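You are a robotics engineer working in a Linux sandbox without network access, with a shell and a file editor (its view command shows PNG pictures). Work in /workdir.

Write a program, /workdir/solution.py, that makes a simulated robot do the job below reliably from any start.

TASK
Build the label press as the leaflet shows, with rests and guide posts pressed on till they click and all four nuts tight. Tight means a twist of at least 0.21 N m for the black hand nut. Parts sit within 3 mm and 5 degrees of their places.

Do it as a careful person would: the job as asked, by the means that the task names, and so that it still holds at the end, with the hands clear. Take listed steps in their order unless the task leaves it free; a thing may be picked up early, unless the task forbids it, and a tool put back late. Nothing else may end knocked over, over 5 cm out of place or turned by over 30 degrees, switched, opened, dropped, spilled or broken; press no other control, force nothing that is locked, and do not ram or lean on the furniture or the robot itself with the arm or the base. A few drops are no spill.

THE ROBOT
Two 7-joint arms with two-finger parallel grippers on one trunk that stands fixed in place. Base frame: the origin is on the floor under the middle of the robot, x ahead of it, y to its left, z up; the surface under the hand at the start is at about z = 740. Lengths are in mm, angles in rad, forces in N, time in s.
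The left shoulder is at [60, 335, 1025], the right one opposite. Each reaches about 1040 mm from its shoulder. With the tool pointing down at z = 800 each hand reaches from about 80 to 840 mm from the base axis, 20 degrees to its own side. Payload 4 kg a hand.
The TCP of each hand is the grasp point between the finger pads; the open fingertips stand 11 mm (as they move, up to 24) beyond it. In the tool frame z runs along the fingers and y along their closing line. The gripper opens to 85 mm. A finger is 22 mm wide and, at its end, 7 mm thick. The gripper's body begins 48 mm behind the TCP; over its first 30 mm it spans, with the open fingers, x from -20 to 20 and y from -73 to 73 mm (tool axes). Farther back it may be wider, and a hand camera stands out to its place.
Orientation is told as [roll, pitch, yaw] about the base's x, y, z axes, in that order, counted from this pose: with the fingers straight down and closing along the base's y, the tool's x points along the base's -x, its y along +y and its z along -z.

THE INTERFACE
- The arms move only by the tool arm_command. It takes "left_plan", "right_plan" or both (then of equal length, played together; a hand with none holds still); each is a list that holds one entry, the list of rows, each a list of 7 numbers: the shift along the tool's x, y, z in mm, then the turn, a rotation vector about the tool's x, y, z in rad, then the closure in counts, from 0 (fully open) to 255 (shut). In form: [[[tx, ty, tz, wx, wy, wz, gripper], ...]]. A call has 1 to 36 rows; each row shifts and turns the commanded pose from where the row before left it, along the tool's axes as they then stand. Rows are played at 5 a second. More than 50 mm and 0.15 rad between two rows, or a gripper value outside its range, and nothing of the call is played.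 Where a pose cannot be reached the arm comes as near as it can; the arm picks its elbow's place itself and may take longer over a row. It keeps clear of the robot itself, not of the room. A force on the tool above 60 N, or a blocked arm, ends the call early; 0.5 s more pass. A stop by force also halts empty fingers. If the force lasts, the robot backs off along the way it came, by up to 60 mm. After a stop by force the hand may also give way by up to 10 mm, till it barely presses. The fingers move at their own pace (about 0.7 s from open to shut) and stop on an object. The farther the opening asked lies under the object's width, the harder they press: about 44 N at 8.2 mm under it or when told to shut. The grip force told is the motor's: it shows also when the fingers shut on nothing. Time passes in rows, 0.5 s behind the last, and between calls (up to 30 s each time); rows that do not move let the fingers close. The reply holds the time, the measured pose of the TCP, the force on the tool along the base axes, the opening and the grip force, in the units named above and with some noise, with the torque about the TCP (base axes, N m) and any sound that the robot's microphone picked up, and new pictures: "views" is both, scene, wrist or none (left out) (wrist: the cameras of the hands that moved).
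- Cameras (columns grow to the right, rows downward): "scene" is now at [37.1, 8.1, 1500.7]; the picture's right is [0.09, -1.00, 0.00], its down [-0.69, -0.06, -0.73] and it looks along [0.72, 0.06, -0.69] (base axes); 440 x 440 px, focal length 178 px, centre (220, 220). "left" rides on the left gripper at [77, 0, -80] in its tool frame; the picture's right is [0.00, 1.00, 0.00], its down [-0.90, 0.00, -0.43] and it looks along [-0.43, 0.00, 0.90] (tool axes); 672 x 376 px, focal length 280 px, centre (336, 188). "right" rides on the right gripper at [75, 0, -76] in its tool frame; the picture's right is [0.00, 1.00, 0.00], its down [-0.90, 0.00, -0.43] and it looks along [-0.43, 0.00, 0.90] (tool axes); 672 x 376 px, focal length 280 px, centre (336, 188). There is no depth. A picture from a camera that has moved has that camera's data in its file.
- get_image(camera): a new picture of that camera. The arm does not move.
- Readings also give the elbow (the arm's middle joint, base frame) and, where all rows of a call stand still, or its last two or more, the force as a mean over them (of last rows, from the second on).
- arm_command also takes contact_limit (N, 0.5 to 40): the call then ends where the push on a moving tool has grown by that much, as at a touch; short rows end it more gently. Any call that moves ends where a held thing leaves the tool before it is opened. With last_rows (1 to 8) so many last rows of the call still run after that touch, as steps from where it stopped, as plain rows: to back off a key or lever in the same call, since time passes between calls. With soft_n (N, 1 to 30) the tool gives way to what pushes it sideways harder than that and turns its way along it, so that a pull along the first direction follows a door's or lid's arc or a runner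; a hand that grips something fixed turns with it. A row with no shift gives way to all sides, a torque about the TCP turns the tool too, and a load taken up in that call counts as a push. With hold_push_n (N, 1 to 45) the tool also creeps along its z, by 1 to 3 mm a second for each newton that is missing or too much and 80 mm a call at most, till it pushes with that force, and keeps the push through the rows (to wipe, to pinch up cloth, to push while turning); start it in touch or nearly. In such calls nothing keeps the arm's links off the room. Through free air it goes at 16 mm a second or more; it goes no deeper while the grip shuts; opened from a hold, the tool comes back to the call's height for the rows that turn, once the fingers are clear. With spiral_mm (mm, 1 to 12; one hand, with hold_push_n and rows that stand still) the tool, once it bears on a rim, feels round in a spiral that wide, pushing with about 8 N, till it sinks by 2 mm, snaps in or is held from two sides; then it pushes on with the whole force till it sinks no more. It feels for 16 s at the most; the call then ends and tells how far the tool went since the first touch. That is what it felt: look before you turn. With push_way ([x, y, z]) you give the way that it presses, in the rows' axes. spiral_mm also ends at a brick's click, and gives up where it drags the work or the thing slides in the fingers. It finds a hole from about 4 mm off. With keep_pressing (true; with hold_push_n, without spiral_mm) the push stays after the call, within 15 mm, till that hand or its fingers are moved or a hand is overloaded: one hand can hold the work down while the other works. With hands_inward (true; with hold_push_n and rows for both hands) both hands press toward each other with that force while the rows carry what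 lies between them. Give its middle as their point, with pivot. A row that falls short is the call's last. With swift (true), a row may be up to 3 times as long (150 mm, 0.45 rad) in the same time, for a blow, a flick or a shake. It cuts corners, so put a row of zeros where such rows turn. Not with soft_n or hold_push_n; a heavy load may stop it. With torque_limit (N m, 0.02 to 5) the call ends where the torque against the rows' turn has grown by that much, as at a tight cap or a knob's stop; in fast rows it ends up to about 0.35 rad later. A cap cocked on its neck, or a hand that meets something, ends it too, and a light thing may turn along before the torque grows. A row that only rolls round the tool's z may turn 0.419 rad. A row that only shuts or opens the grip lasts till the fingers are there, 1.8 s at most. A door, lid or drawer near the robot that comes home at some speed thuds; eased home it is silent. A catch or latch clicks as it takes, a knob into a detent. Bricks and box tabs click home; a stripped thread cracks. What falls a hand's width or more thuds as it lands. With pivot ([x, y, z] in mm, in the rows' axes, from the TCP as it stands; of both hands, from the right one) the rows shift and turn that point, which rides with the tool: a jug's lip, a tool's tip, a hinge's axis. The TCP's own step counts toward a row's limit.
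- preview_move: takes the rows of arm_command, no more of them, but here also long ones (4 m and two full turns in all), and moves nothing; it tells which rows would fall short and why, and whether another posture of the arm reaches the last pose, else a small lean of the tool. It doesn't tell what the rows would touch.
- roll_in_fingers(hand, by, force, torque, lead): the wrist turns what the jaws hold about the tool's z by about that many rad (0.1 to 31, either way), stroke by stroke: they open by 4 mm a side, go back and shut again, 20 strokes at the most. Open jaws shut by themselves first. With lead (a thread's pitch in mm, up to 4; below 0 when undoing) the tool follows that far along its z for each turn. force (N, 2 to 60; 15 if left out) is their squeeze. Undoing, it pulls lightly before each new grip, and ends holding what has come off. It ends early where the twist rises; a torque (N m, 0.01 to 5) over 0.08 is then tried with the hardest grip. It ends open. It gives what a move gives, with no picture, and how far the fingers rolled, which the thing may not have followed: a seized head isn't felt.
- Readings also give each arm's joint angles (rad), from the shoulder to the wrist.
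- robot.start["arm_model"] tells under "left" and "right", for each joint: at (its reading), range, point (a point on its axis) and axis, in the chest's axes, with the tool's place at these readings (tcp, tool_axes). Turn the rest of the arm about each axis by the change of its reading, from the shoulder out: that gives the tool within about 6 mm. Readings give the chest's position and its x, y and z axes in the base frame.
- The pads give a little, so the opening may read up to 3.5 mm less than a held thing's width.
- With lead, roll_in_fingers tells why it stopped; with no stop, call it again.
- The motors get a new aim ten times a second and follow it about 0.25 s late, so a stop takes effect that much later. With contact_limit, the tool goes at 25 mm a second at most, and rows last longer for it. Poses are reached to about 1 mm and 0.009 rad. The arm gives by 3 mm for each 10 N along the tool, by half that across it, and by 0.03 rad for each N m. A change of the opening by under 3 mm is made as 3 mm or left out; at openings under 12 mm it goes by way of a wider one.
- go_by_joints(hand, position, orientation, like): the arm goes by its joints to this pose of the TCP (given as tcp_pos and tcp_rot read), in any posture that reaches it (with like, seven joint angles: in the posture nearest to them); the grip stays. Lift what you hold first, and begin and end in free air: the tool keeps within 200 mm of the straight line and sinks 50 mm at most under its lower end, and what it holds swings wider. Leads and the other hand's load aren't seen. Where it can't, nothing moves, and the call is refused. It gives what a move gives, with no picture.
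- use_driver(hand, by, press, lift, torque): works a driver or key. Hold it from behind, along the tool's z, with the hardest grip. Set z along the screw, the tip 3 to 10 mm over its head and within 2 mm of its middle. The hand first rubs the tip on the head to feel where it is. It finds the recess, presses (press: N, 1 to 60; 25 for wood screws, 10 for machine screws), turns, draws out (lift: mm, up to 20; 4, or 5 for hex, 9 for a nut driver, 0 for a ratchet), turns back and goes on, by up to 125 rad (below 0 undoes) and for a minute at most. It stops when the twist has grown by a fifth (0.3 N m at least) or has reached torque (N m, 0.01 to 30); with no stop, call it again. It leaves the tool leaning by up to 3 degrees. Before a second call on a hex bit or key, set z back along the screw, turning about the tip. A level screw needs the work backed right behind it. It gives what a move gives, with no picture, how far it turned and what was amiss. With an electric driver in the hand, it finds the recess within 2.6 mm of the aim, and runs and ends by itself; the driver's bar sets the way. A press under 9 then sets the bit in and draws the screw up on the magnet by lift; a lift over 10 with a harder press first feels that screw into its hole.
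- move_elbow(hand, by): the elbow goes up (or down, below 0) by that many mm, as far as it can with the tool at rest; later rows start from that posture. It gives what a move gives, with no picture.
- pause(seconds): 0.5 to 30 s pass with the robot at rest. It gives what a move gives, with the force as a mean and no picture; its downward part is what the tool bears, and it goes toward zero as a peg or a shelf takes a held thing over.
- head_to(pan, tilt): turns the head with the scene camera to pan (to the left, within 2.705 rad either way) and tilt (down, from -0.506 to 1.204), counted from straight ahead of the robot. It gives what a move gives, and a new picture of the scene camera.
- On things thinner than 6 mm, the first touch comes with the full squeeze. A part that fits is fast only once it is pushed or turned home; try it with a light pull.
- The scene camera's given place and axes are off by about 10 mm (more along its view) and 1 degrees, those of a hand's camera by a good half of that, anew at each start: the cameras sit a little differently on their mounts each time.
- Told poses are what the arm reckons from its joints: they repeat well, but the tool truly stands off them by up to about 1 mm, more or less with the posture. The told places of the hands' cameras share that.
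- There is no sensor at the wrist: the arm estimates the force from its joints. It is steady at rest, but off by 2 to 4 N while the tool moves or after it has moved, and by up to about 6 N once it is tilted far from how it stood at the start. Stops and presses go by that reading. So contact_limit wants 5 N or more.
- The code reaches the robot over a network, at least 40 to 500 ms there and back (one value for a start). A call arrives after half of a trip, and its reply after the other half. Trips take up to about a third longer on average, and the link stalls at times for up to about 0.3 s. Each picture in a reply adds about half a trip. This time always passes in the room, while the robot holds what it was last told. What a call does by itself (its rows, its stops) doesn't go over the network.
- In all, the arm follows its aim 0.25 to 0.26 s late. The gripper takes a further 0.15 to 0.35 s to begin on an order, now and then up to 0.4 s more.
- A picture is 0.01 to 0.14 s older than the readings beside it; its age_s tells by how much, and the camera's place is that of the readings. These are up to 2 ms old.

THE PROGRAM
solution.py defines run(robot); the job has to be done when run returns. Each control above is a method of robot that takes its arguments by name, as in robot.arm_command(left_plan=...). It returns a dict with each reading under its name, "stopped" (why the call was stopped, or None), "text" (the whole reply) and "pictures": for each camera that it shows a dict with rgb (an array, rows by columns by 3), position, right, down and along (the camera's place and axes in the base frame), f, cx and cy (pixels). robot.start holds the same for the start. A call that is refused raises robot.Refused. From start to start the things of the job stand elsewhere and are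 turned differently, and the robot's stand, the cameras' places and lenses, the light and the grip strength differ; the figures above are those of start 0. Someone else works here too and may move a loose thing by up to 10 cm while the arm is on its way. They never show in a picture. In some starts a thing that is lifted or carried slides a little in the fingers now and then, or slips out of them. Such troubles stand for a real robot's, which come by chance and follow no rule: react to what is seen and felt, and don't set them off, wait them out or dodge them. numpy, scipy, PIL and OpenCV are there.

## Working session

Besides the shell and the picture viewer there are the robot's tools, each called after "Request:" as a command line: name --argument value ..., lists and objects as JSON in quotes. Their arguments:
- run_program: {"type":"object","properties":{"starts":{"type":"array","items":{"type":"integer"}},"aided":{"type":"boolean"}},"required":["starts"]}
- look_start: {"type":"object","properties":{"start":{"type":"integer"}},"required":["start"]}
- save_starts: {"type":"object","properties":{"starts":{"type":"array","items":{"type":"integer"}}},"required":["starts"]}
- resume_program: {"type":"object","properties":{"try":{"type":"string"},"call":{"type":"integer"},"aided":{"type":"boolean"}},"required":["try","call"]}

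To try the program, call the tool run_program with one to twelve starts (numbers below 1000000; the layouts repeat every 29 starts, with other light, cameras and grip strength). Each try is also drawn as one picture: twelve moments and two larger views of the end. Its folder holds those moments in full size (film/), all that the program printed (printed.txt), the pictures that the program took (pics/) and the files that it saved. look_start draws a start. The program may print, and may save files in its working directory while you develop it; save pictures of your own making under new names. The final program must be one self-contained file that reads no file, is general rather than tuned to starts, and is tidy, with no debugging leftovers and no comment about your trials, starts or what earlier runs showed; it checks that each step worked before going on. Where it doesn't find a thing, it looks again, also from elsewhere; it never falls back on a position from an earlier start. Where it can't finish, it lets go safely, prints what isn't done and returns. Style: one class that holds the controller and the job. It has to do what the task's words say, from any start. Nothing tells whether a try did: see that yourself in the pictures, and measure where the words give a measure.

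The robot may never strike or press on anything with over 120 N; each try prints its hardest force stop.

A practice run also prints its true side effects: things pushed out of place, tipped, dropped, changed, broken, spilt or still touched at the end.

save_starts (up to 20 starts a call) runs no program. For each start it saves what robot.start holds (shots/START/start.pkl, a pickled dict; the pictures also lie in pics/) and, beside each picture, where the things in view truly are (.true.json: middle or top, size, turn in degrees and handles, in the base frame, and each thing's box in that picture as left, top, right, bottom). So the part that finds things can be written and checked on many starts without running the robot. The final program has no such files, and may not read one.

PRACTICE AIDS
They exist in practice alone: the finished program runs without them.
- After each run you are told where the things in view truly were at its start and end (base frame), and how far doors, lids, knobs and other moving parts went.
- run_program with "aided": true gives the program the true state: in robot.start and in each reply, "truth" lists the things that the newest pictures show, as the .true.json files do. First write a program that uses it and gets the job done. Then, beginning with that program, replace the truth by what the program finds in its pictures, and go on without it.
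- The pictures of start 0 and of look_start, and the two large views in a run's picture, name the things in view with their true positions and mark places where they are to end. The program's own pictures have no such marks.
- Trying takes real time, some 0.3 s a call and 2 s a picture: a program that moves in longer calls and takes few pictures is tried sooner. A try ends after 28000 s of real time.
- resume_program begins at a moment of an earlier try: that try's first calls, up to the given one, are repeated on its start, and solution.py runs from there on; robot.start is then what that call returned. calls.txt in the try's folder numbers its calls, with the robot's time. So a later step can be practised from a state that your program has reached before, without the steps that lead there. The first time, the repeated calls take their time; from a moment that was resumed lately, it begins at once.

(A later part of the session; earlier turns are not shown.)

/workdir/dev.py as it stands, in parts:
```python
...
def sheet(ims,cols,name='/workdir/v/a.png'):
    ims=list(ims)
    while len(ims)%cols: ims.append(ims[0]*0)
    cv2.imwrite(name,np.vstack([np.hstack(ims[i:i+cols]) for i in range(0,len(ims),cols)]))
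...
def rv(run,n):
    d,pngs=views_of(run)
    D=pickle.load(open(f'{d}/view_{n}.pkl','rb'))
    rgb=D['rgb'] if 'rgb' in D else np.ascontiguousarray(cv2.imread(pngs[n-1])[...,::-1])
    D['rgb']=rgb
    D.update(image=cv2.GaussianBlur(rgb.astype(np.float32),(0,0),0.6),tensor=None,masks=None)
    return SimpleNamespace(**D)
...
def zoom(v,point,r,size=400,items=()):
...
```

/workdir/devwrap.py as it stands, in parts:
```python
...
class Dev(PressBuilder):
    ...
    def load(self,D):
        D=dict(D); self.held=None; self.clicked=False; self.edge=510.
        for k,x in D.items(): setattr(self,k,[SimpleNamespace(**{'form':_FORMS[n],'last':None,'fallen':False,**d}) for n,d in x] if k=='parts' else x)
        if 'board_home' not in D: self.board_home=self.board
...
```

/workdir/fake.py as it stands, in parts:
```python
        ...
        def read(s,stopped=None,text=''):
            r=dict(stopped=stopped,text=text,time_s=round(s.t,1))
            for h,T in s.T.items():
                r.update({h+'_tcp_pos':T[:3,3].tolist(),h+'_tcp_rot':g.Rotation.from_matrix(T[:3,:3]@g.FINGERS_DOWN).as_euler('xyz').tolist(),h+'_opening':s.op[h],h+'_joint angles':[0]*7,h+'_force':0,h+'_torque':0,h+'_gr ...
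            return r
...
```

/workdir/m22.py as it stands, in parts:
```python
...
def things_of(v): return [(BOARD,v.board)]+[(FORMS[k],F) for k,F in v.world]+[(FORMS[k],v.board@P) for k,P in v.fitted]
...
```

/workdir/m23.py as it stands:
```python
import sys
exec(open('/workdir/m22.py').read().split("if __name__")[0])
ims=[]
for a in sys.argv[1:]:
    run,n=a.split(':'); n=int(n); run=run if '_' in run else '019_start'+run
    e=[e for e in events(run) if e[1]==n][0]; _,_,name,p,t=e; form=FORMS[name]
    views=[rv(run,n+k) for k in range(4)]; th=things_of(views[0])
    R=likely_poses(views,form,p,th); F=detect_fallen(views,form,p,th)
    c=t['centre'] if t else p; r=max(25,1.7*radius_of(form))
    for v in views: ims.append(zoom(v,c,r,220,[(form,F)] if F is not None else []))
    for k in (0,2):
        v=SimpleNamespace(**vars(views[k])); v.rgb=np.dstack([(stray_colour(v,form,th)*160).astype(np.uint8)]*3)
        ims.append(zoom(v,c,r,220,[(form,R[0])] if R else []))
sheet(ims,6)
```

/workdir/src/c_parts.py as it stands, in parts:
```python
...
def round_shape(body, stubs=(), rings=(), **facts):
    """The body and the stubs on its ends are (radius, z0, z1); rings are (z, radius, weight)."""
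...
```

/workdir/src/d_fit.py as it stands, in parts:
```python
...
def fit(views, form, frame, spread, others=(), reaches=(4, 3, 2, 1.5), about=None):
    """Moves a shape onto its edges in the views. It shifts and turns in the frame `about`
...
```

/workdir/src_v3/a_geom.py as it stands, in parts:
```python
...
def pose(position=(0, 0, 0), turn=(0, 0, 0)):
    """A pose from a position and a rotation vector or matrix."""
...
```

View /workdir/v/a.png

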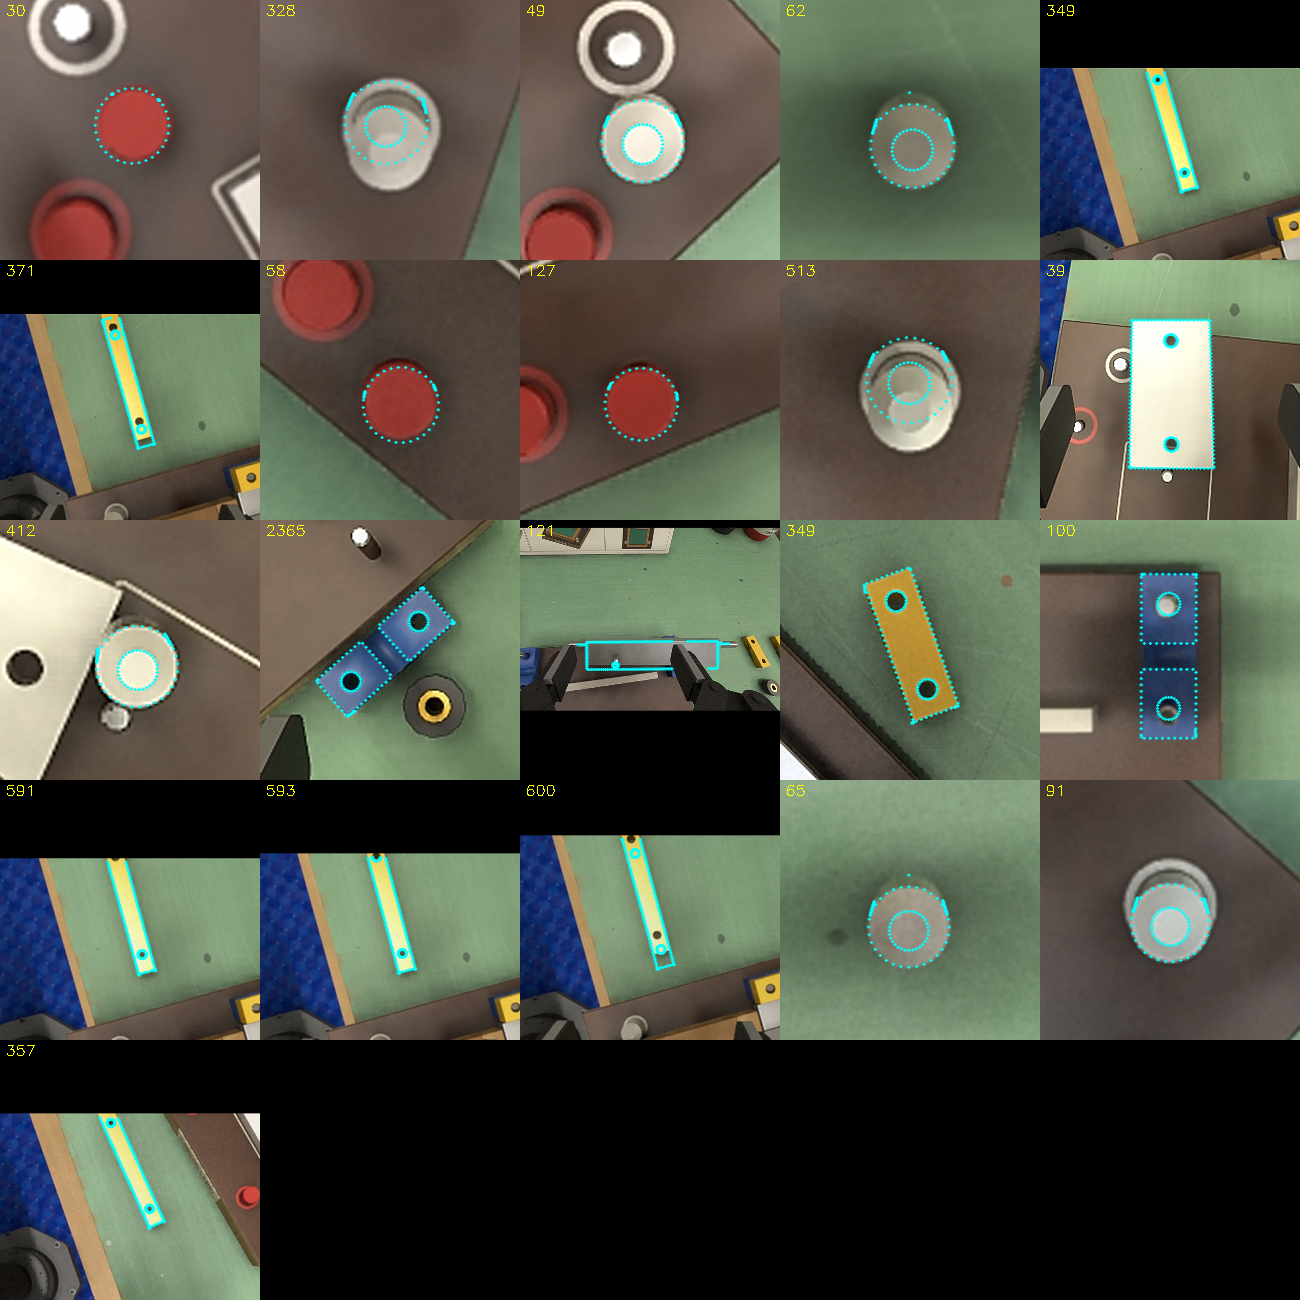

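```bash
cd /workdir && for s in 113 114 115 116; do echo "== $s"; grep -n -m1 -B4 -A22 "TROUBLE.*Refused" runs/020_start$s/log.txt | grep -v "^[0-9]*-    \|Trace" | sed 's/File "[^"]*", //' | cut -c1-230 | grep -v "line .*in \(go\|call\|wrapped\)$" | head -16; done
```

```text
== 113
2376-  #1972 3921.9 r 20 [578.4 -29.1 913.2] hd 71 err [ -28.4 -155.9   21.3] [ -2.4   0.3 -22.4] F [-0.1, -0.1, 0.4] T [0.02, -0.07, -0.3] op 85.3/0.0 right hand out of reach, approached as far as the arm can: row 15 (row 15: joi
2377-  #1973 view 800 right
2378-  #1974 3923.7 r 8 [578.5 -28.1 912.2] hd 71 err [ -28.6 -155.1  105.3] [ -2.4   0.3 -22.3] F [0.6, -0.1, 0.6] T [-0.07, 0.03, -0.22] op 35.1/0.0 right hand out of reach, approached as far as the arm can: row 1 (row 1: joint 
2379-  #1975 3931.5 r 36 [602.  -10.8 848.8] hd 69 err [  4.5 -86.1  33.5] [ -1.4   1.7 -16.9] F [0.8, 0.8, 0.4] T [-0.02, 0.01, -0.11] op 35.1/0.1 
2380:TROUBLE step 6 Refused('row 1 steps farther than a row can; nothing moved')
2385-  line 1542, in fit_part
2388-  line 1443, in draw_board_near
2391-  line 1432, in move_board
2396-  line 1273, in set_aside
2399-  line 1660, in pick
2401-  line 1207, in pick
== 114
6087-  board <639.8 9.7 766.2 | -0.0 -0.1 0.2> share 0.98 84.30
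6088-  #5213 11736.7 l 5 [ 702.4 -133.4  854. ] hd -12 err [-11.5 -31.9  -2.5] [ -0.1  -0.  -11.8] F [2.8, -0.2, -1.4] T [-0.28, -0.02, -0.34] op 21.9/33.9 left hand out of reach, approached as far as the arm can: row 1 (row 1: jo
6089-  #5214 11737.8 l 6 [ 702.2 -132.5  854.5] hd -12 err [-11.7 -31.    6. ] [ -0.1  -0.  -11.8] F [2.8, -0.1, -1.5] T [-0.21, 0.15, -0.34] op 21.9/33.8 left hand out of reach, approached as far as the arm can: row 1 (row 1: joi
6090-  #5215 11745.6 l 36 [ 695.5 -135.1  827.1] hd -11 err [-16.1 -27.4  19.4] [-0.4 -0.7 -8.5] F [2.9, 0.1, 0.1] T [0.04, 0.36, -0.41] op 21.9/33.6 
6091:TROUBLE step 7 Refused('row 1 steps farther than a row can; nothing moved')
6096-  line 1547, in fit_part
6098-  line 1675, in put_on
6100-  line 1483, in put_on
6103-  line 1677, in touch
6105-  line 989, in touch
6108-  line 984, in move
6111-  line 966, in play
== 115
685-put_down hinge bar <835.0 -25.0 740.5 | -0.3 -0.1 0.6> left w 8 tool <824.3 29.9 780.1 | 179.9 -25.3 0.8>
686-  #461 1068.0 l 13 [763.9  36.  864. ] hd 0 err [-60.4   6.1  69.9] [ 0.  -0.1 -0.5] F [-1.6, 1.6, -4.2] T [-0.12, -0.49, -0.31] op 7.2/23.0 left hand out of reach, approached as far as the arm can: row 9 (row 9: joint 7 at it
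687-  #462 view 159 left
688-  #463 1070.6 l 36 [768.9  34.  854.5] hd -0 err [-35.3   2.1  49.1] [ 0.4 -0.2 -0.8] F [-0.3, 1.3, -3.3] T [-0.02, -0.21, -0.07] op 7.2/23.1 left hand out of reach, approached as far as the arm can: row 8 (row 8: joint 7 at i
689:TROUBLE clearing Refused('row 1 steps farther than a row can; nothing moved')
691-  line 1712, in clear_hands
694-  line 1573, in clear_hands
697-  line 1686, in put_down
700-  line 1249, in put_down
703-  line 1677, in touch
705-  line 989, in touch
708-  line 984, in move
711-  line 966, in play
== 116
2083-  #1545 3391.6 r 9 [567.9 113.  889. ] hd 75 err [ -17.2 -110.2   45. ] [  0.   -0.5 -15.2] F [0.8, 1.0, 2.3] T [-0.34, 0.35, 0.22] op 85.1/0.0 right hand out of reach, approached as far as the arm can: row 1 (row 1: joint 7 
2084-  #1546 view 610 right
2085-  #1547 3393.3 r 7 [568.3 114.1 888.1] hd 75 err [ -16.8 -109.2   79.1] [ -0.1  -0.5 -15.1] F [1.8, 1.3, 4.1] T [-0.58, 0.53, 0.18] op 34.3/0.1 right hand out of reach, approached as far as the arm can: row 1 (row 1: joint 7 
2086-  #1548 3401.0 r 36 [597.1 124.8 828.3] hd 71 err [ 14.  -85.2  44.8] [ -0.    0.6 -16.7] F [1.0, -0.4, -0.9] T [-0.22, 0.4, 0.39] op 34.3/0.1 
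2087:TROUBLE step 14 Refused('row 1 steps farther than a row can; nothing moved')
2092-  line 1543, in fit_part
2094-  line 1289, in take
2097-  line 1660, in pick
2099-  line 1207, in pick
2102-  line 1216, in grasp
2105-  line 1212, in come_down
2108-  line 1677, in touch
```

```bash
cd /workdir && grep -A9 -m1 "^pick blue bearing block <679" runs/020_start114/log.txt | cut -c1-260; grep -A9 -m1 "^pick yellow bearing top <80[34]" runs/020_start115/log.txt | cut -c1-260
```

```text
pick blue bearing block <679.0 -139.6 740.0 | -0.0 0.0 1.2> right cost 26.48 w 66 82 hd 91 lean 35
  #5365 12120.5 r 12 [ 690.9 -182.9  872.1] hd 50 err [ 11.8 -38.2  33.8] [ -6.9   2.5 -41.3] F [1.1, 0.2, 0.9] T [-0.16, 0.13, -0.22] op 85.2/0.1 right hand out of reach, approached as far as the arm can: row 2 (row 2: joint 7 at its end (1 is at the shoulder
  #5366 view 2365 right
  #5367 12122.2 r 9 [ 690.9 -183.   872.3] hd 50 err [ 12.  -38.2  69. ] [ -7.    2.4 -40.9] F [0.9, 0.3, 0.8] T [-0.25, 0.18, -0.22] op 82.5/0.1 right hand out of reach, approached as far as the arm can: row 1 (row 1: joint 7 at its end (1 is at the shoulder)
  #5368 12123.2 r 31 [ 689.9 -182.7  871.3] hd 50 err [ 11.  -37.9 108. ] [ -7.    2.4 -40.9] F [1.0, 1.0, 0.2] T [-0.28, 0.1, -0.23] op 82.5/0.1 right hand out of reach, approached as far as the arm can: row 1 (row 1: joint 7 at its end (1 is at the shoulder)
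  touch 10 left 108.02
  #5369 12124.0 r 1 [ 690.  -182.7  871.7] hd 50 err [0.1 0.  0.4] [-0.1 -0.1 -0.1] F [1.1, 0.9, 0.1] T [-0.28, 0.1, -0.22] op 82.5/0.0 
  #5370 12125.2 r 5 [ 690.  -182.9  892.2] hd 50 err [  0.1  -0.2 -54.1] [-0.  -0.  -0.5] F [1.2, 0.7, 1.9] T [-0.14, 0.17, -0.41] op 82.5/0.0 right hand out of reach, approached as far as the arm can: row 2 (row 2: joint 7 at its end (1 is at the shoulder); s
picked False
find blue bearing block [ 678.83 -139.66  739.96] fallen True
pick yellow bearing top <803.5 -62.4 740.0 | 0.0 0.0 -114.0> right cost 6.39 w 22 38 hd 66 lean 35
  #937 2085.7 r 10 [ 738.9 -119.2  872.7] hd 46 err [-68.6 -65.8  29.1] [-11.4   7.6 -20.1] F [1.4, -1.3, 0.5] T [-0.06, 0.16, -0.03] op 85.2/0.1 right hand out of reach, approached as far as the arm can: row 1 (row 1: joint 7 at its end (1 is at the shoulder)
  #938 view 349 right
  #939 2087.4 r 7 [ 739.9 -118.9  871.8] hd 45 err [-67.3 -65.3  63.2] [-10.9   7.4 -20.4] F [0.0, -1.3, -0.4] T [0.09, -0.08, -0.07] op 38.0/0.0 right hand out of reach, approached as far as the arm can: row 1 (row 1: joint 7 at its end (1 is at the shoulder)
  #940 2092.5 r 36 [ 758.3 -130.2  842.2] hd 44 err [-48.9 -76.6  73.6] [ -7.8   5.5 -21.5] F [1.6, -1.5, 0.2] T [0.04, 0.16, 0.15] op 38.0/0.0 right hand out of reach, approached as far as the arm can: row 22 (row 22: joint 7 at its end (1 is at the shoulder)
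  touch 10 left 73.64
  #941 2093.4 r 1 [ 758.3 -130.3  842.4] hd 44 err [ 0.  -0.1  0.2] [0. 0. 0.] F [1.8, -1.6, 0.2] T [0.05, 0.18, 0.16] op 38.0/0.1 stops so far: 1
  #942 2094.5 r 5 [ 758.3 -132.   855.6] hd 44 err [  0.   -1.8 -61.6] [ 0.  -0.2 -0.5] F [-0.2, -1.7, -0.3] T [0.14, 0.02, -0.1] op 38.0/0.0 right hand out of reach, approached as far as the arm can: row 2 (row 2: joint 7 at its end (1 is at the shoulder); sh
picked False
find yellow bearing top [803.18 -62.51 739.95] fallen True
```

```bash
cd /workdir && grep -m1 "joint 7 at its end" runs/020_start115/log.txt | cut -c150-900; for s in 110 111 112 113 114 115 116 117; do echo $s $(grep -c "out of reach" runs/020_start$s/log.txt) $(grep -o "(row [0-9]*: [a-z0-9 ]*" runs/020_start$s/log.txt | sed 's/(row [0-9]*: //' | sort | uniq -c | tr '\n' ';'); done; for r in runs/01[678]_*; do echo -n "$(grep -c 'out of reach' $r/log.txt) "; done; echo; head -5 runs/020_start115/calls.txt | cut -c1-300; python3 - <<'E'
import pickle,numpy as np
np.set_printoptions(precision=3,suppress=True)
s=pickle.load(open('/workdir/shots/0/start.pkl','rb'))
for h in ('left','right'):
    m=s['arm_model'][h]; print(h,[k for k in m]); 
    for j in m['joints']: print(j)
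    print(m['tcp'],m['tool_axes'])
E
```

```text
nd out of reach, approached as far as the arm can: row 8 (row 8: joint 7 at its end (1 is at the shoulder); short by 7.0 mm and 0.122 rad)
110 0
111 139 139 joint 7 at its end ;
112 123 123 joint 7 at its end ;
113 79 79 joint 7 at its end ;
114 494 1 joint 4; 493 joint 7 at its end ;
115 148 147 joint 7 at its end ; 1 the arm would meet the other arm;
116 68 68 joint 7 at its end ;
117 61 61 joint 7 at its end ;
0 0 0 0 0 0 0 0 0 0 0 0 0 0 0 0 0 0 1 0 1 1 
1 5.7 s go_by_joints
2 11.1 s go_by_joints
3 15.2 s arm_command
4 15.4 s get_image
5 20.5 s arm_command
left ['at', 'range', 'point', 'axis', 'slides', 'tcp', 'tool_axes']Traceback (most recent call last):
  File "<stdin>", line 6, in <module>
KeyError: 'joints'
```

```bash
cd /workdir && python3 - <<'E'
import pickle,numpy as np
np.set_printoptions(precision=3,suppress=True,linewidth=150)
s=pickle.load(open('/workdir/shots/0/start.pkl','rb'))
for h in ('left','right'):
    m=s['arm_model'][h]
    print(h,'range',np.array(m['range']).tolist())
E
grep -v "^  File\|^    \|^Trace\|^  board\|^  held\|^$" runs/020_start115/log.txt | grep -m1 -B22 "joint 7 at its end" | cut -c1-150; grep "out of reach" runs/018*/log.txt runs/017*/log.txt | cut -c1-330
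```

```text
left range [[-3.05433, 3.05433], [-2.19911, 2.19911], [-3.05433, 3.05433], [0.03491, 2.53073], [-3.05433, 3.05433], [-2.04204, 2.04204], [-3.05433, 3.05433]]
right range [[-3.05433, 3.05433], [-2.19911, 2.19911], [-3.05433, 3.05433], [0.03491, 2.53073], [-3.05433, 3.05433], [-2.04204, 2.04204], [-3.05433, 3.05433]]
  #251 578.6 r 15 [ 489.8 -530.8  980.3] hd 0 err [-0.2 -0.8  0.3] [0.1 0.  0.1] F [1.6, 0.2, 0.8] T [-0.12, 0.21, -0.16] op 28.1/0.2 
  #252 582.5 l 16 [611.    3.5 948.9] hd -20 err [ 0.4 -0.7 -2. ] [ 0.   0.1 -0.1] F [1.4, 0.7, -0.9] T [-0.17, 0.0, -0.07] op 84.8/0.0 
  #253 view 62 left
find hinge bar [731.72 -54.7  825.76] fallen True
  #254 586.8 l 16 [489.6 530.  980.4] hd 0 err [-0.4  0.   0.4] [0.1 0.  0. ] F [0.1, 1.3, 0.9] T [-0.06, -0.02, -0.13] op 84.8/0.1 
  #255 590.7 r 16 [ 700.3  -67.5 1011.3] hd 23 err [ 0.8 -0.2 -0.4] [-0.1  0.4  0.1] F [0.3, -1.5, 1.0] T [0.07, 0.07, 0.09] op 85.2/0.2 
  #256 view 63 right
  #257 595.2 r 17 [ 669.6 -103.   847.8] hd -51 err [-0.8 -1.1 -0.2] [0.  0.1 0.2] F [0.9, 0.6, 3.6] T [0.08, 0.39, -0.44] op 85.2/0.0 
  #258 view 64 right
  #259 599.4 r 16 [ 691.2 -179.2  870.7] hd 14 err [ 0.3 -0.4 -0.3] [-0.   0.1  0.1] F [-0.4, -0.9, 0.8] T [-0.05, -0.01, 0.08] op 85.2/0.1 
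  #260 view 65 right
  #261 601.9 r 7 [ 729.3 -169.9  874.9] hd 14 err [-0.3 -0.6 -0. ] [-0.2  0.3 -0.2] F [0.6, -2.1, 0.5] T [0.12, 0.19, -0.04] op 85.2/0.0 
  #262 view 66 right
  #263 606.5 r 18 [ 707.5 -258.4  847.5] hd 79 err [ 0.2 -0.6 -0.5] [ 0.1  0.3 -0.1] F [0.0, -2.0, 0.4] T [0.01, 0.02, 0.28] op 85.2/0.0 
  #264 view 67 right
closely hinge bar [ 725.2  -171.25  755.  ] views 64 -> None cpu 5.28
  #265 618.1 r 27 [ 674. -140.  848.] hd -54 err [-0.5 -0.7  0. ] [0.2 0.3 0.1] F [-0.7, 0.5, 2.1] T [-0.02, 0.24, -0.22] op 85.2/0.0 
  #266 view 68 right
  #267 622.4 r 16 [ 690.6 -217.8  870.7] hd 11 err [ 0.  -0.5 -0.3] [0.2 0.2 0. ] F [-0.3, -2.9, 0.9] T [0.15, 0.0, 0.09] op 85.2/0.0 
  #268 view 69 right
  #269 624.8 r 7 [ 737.7 -208.2  873.9] hd 11 err [-0.4  0.3 -1. ] [0.2 0.3 0.2] F [0.2, -0.6, 1.5] T [-0.04, -0.03, 0.05] op 85.2/0.1 
  #270 view 70 right
  #271 627.7 r 18 [ 720.6 -251.2  871.9] hd 42 err [18.3 45.9 23.9] [-24.5  15.3 -33.1] F [0.1, -1.5, 0.4] T [0.04, -0.03, 0.05] op 85.2/0.0 right han
runs/018_start1/log.txt:  #137 317.6 l 15 [620.2 236.  915.8] hd -15 err [-52.6 129.9  44.1] [-6.8 -1.1  4.3] F [-2.1, -0.5, -0.3] T [0.13, -0.19, 0.07] op 85.6/1.1 left hand out of reach, approached as far as the arm can: row 10 (row 10: the arm would meet the other arm; short by 14.0 mm and 0.017 rad) stops so far: 1, the hard
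runs/018_start7/log.txt:  #137 279.2 l 14 [619.  293.1 909.2] hd -9 err [-50.9 152.2  37.5] [-1.6 -0.6  4.6] F [-13.9, 56.3, 10.0] T [-1.29, 0.29, -1.62] op 76.7/0.1 left hand out of reach, approached as far as the arm can: row 10 (row 10: the arm would meet the other arm; short by 38.0 mm and 0.017 rad)
runs/018_start9/log.txt:  #139 294.5 l 15 [677.3 257.7 906. ] hd -25 err [-45.4 126.8  34.3] [-4.2 -0.1  2.4] F [0.8, 0.0, -0.7] T [-0.24, 0.06, -0.07] op 85.3/0.0 left hand out of reach, approached as far as the arm can: row 11 (row 11: the arm would meet the other arm; short by 14.0 mm and 0.017 rad) stops so far: 1, the harde
```

```bash
cd /workdir && OMP_NUM_THREADS=1 timeout 560 python3 m22.py '020_*' 'nut|bar|screen|strip' all | cut -c1-170
```

```text
ok  020_start111 v387 nut    true None None 4s
ok  020_start111 v391 nut    true None None 4s
ok  020_start111 v395 nut    true None None 4s
ok  020_start111 v413 nut    true ([554.0, -219.0, 748.0], 0) got [ 553. -218.  748.] tilt 0 share 0.88 4s
ok  020_start111 v438 nut    true ([564.0, 191.0, 748.0], 0) got [564. 193. 748.] tilt 0 share 0.96 4s
ok  020_start111 v493 nut    true ([669.0, -235.0, 748.0], 0) got [ 668. -234.  748.] tilt 0 share 0.81 4s
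BAD 020_start111 v539 nut    true ([647.0, -195.0, 748.0], 180) None 4s
BAD 020_start111 v763 nut    true ([685.0, 94.0, 805.0], 156) None 3s
ok  020_start112 v102 bar    true ([840.0, -251.0, 759.0], 0) got [ 840. -252.  759.] tilt 1 share 0.81 6s
ok  020_start112 v109 bar    true ([752.0, -119.0, 759.0], 0) got [ 752. -120.  758.] tilt 0 share 0.94 6s
BAD 020_start112 v133 nut    true ([714.0, -111.0, 815.0], 0) None 4s
ok  020_start112 v137 nut    true None None 4s
ok  020_start112 v141 nut    true None None 4s
ok  020_start112 v150 nut    true None None 4s
ok  020_start112 v342 screen true ([631.0, 146.0, 797.0], 21) got [630. 146. 795.] tilt 21 share 0.77 6s
BAD 020_start112 v383 nut    true ([600.0, -150.0, 748.0], 180) None 3s
ok  020_start115 v64 bar    true None None 5s
ok  020_start115 v68 bar    true None None 2s
ok  020_start115 v72 bar    true None None 2s
BAD 020_start115 v77 bar    true ([727.0, -76.0, 809.0], 42) None 5s
ok  020_start115 v163 bar    true ([773.0, -12.0, 782.0], 15) got [775. -12. 783.] tilt 16 share 0.94 5s
BAD 020_start116 v414 nut    true ([780.0, 160.0, 748.0], 180) None 4s
ok  020_start116 v428 nut    true None None 3s
ok  020_start116 v432 nut    true None None 3s
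ok  020_start116 v436 nut    true None None 3s
19 of 25 min share [0.77, 0.81, 0.81, 0.88, 0.94, 0.94, 0.96]
```

```bash
cd /workdir && OMP_NUM_THREADS=1 python3 m23.py 020_start111:539 020_start111:763 020_start112:133 020_start112:383 020_start116:414 020_start115:77
```

```text
(no output)
```

View /workdir/v/a.png

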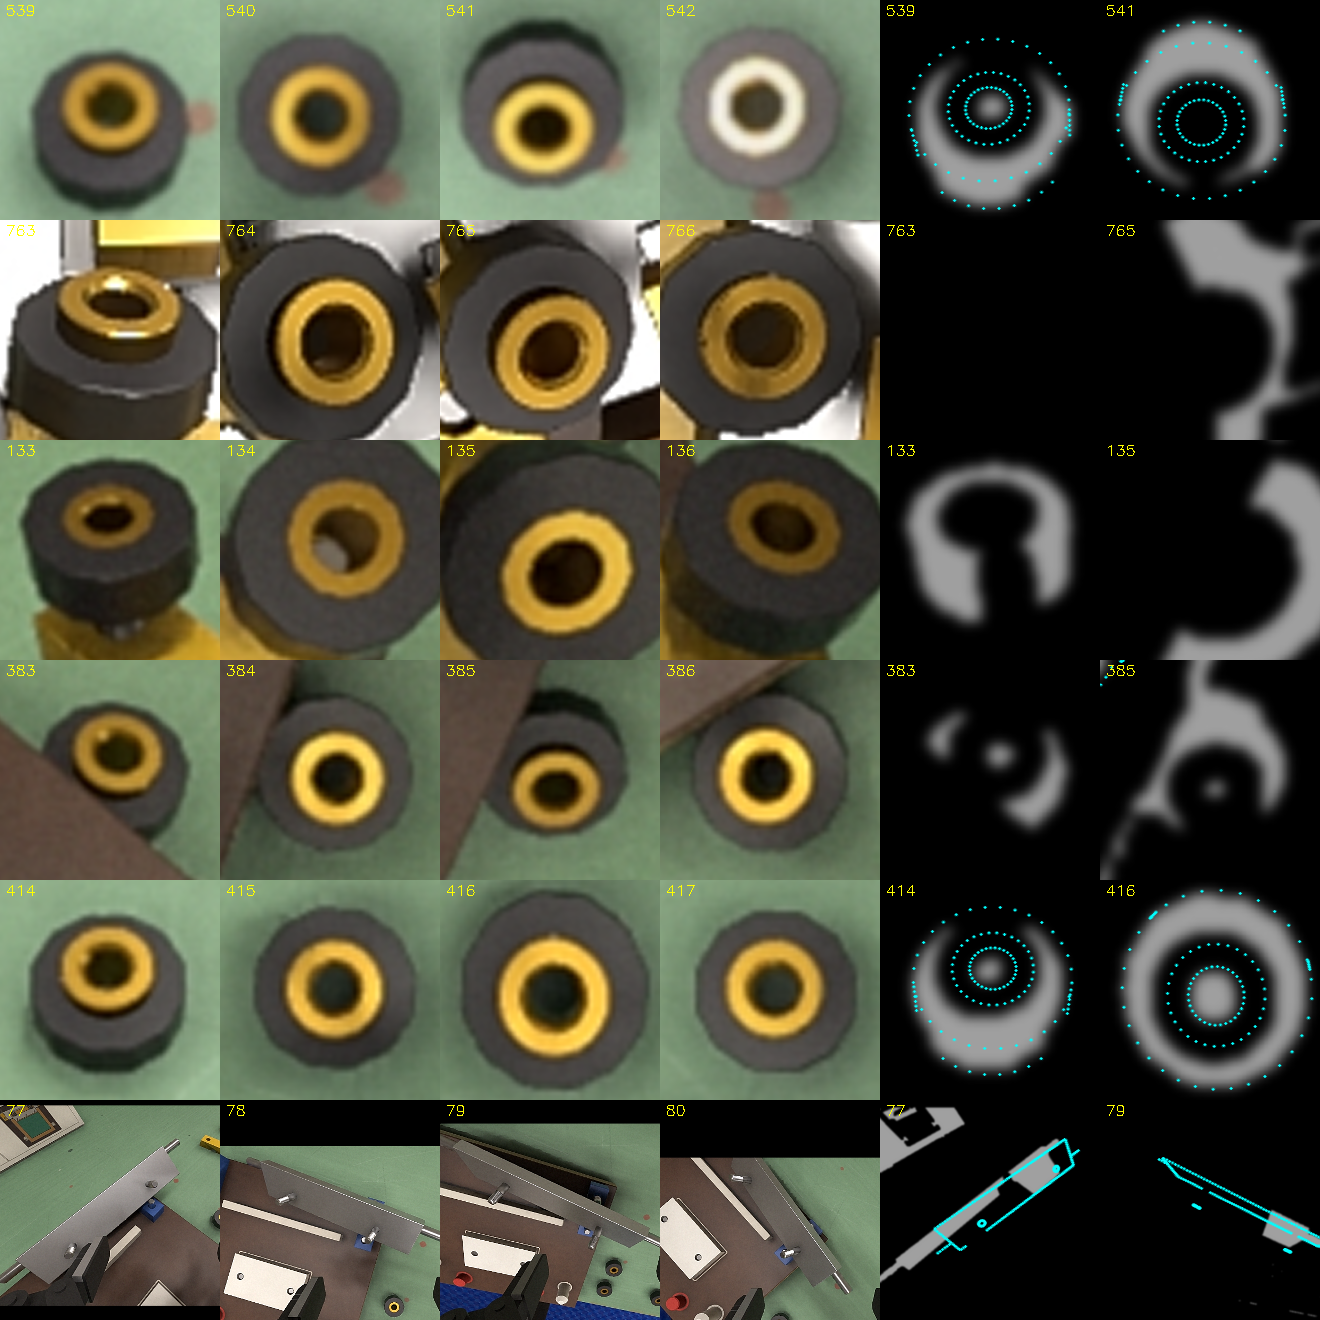

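```bash
cd /workdir && cat > m28.py <<'E'
exec(open('/workdir/m22.py').read().split("if __name__")[0])
ims=[]
for run,n,c in (('020_start111',539,(647,-195)),('020_start116',414,(780,160)),('020_start112',383,(600,-150))):
    views=[rv(run,n+k) for k in range(4)]; th=things_of(views[0])
    print([t for t in views[1].truth if 'nut' in t['name'] and abs(t['centre'][0]-c[0])<5])
    res=[]
    for collar in (3,3.5,4,4.5,5,6):
      for rc,rh in ((7.5,4.3),(8,4.3),(8,4.7)):
        f=round_shape((14.6, collar, 15.5), [(rc, 0, collar)],[(15.5, 7.5, 1), (15.5, 4.3, 1), (0, rc, 1), (0, rh, 1)],colour='black')
        F,sh,cnt=fit(views,f,pose((c[0]-1,c[1],755.5),(np.pi,0,0)),(5,5,5,.01,.01,.01),th,(5,4,3,2,1.5))
        res.append((round(sh,2),collar,rc,rh,F[:3,3].round(1),f,F))
    res.sort(key=lambda r:-r[0])
    for r in res[:4]+[r for r in res if r[1:4]==(3,7.5,4.3)]: print(r[:5])
    for v in views: ims.append(zoom(v,(*c,748),25,300,[res[0][5:]]))
sheet(ims,4)
E
python3 m28.py
```

```text
[{'name': 'black hand nut', 'centre': [647.0, -195.0, 748.0], 'size': [30.0, 30.0, 16.0], 'yaw': -106.0, 'tilt': 180, 'foot_top_z': [740.0, 756.0]}]
(np.float64(0.92), 4.5, 8, 4.7, array([ 645.8, -193.5,  753.9]))
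(np.float64(0.92), 5, 8, 4.7, array([ 645.8, -193.5,  754. ]))
(np.float64(0.91), 4, 8, 4.3, array([ 645.9, -193.4,  754.2]))
(np.float64(0.91), 4, 8, 4.7, array([ 645.8, -193.5,  753.9]))
(np.float64(0.64), 3, 7.5, 4.3, array([ 646. , -193.3,  754.3]))
[{'name': 'black hand nut', 'centre': [780.0, 160.0, 748.0], 'size': [30.0, 30.0, 16.0], 'yaw': -18.0, 'tilt': 180, 'foot_top_z': [740.0, 756.0]}]
(np.float64(0.9), 4.5, 8, 4.7, array([780. , 159.1, 755.9]))
(np.float64(0.9), 5, 8, 4.7, array([780. , 159.1, 755.9]))
(np.float64(0.89), 3.5, 8, 4.7, array([780. , 159.1, 755.8]))
(np.float64(0.89), 4, 8, 4.7, array([780. , 159.1, 755.8]))
(np.float64(0.62), 3, 7.5, 4.3, array([780.3, 159.2, 756.3]))
[{'name': 'black hand nut', 'centre': [600.0, -150.0, 748.0], 'size': [30.0, 30.0, 16.0], 'yaw': 149.0, 'tilt': 180, 'foot_top_z': [740.0, 756.0]}]
(np.float64(0.96), 4.5, 8, 4.7, array([ 599.8, -150.7,  754.8]))
(np.float64(0.96), 6, 8, 4.7, array([ 599.8, -150.7,  755.1]))
(np.float64(0.95), 3.5, 8, 4.3, array([ 599.8, -150.9,  754.2]))
(np.float64(0.95), 4, 8, 4.7, array([ 599.8, -150.7,  754.7]))
(np.float64(0.7), 3, 7.5, 4.3, array([ 599.8, -151.1,  753.2]))
```

View /workdir/v/a.png

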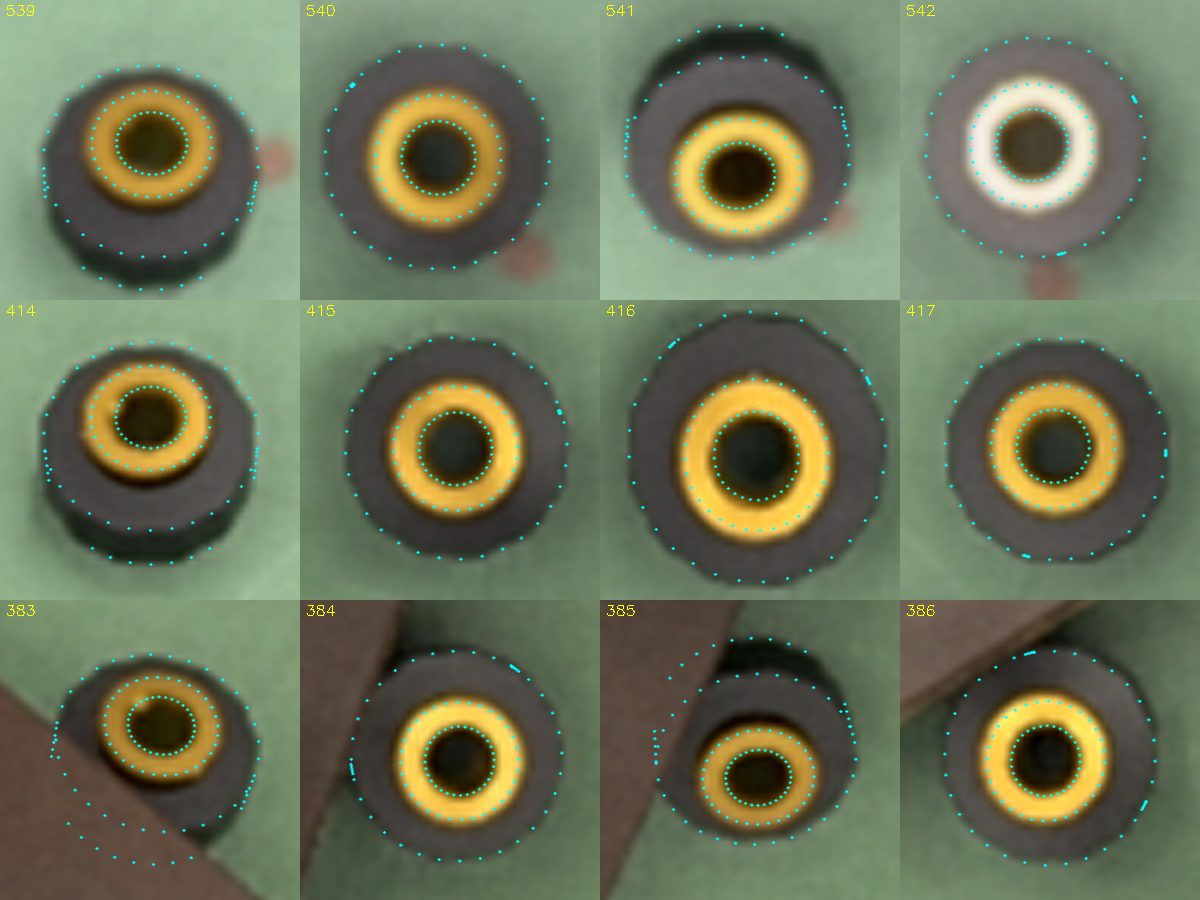

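```bash
cd /workdir && sed -i 's/for collar in (3,3.5,4,4.5,5,6):/for collar in (3,4,4.5,5,5.5):/; s/for rc,rh in ((7.5,4.3),(8,4.3),(8,4.7)):/for rc,rh in ((8.4,4.3),(8.7,4.3),(9,4.3),(9.3,4.3),(9,4.0),(9,4.6)):/; s/res.append((round(sh,2),/res.append((round(np.average(np.minimum(np.abs(np.concatenate([match_edges(v,f,F,th,1.5).offsets for v in views])),1)),3),round(sh,2),/; s/res.sort(key=lambda r:-r\[0\])/res.sort(key=lambda r:r[0])/; s/print(r\[:5\])/print(*r[:6])/; s/res\[0\]\[5:\]/res[0][6:]/' m28.py && python3 m28.py | grep -v name
```

```text
0.406 0.93 5.5 8.4 4.3 [ 645.8 -193.4  754.1]
0.407 0.93 5 8.4 4.3 [ 645.8 -193.4  754. ]
0.417 0.93 4.5 8.4 4.3 [ 645.8 -193.4  754. ]
0.434 0.92 4 8.4 4.3 [ 645.8 -193.4  754. ]
0.492 0.83 5 8.4 4.3 [780.1 159.1 755.5]
0.493 0.83 4.5 8.4 4.3 [780.2 159.1 755.4]
0.495 0.84 5.5 8.4 4.3 [780.1 159.1 755.7]
0.497 0.82 4 8.4 4.3 [780.2 159.1 755.4]
0.363 0.97 5 8.4 4.3 [ 599.8 -150.7  754.7]
0.368 0.97 5.5 8.4 4.3 [ 599.8 -150.7  754.8]
0.377 0.97 4.5 8.4 4.3 [ 599.8 -150.7  754.6]
0.394 0.97 4 8.4 4.3 [ 599.8 -150.8  754.5]
```

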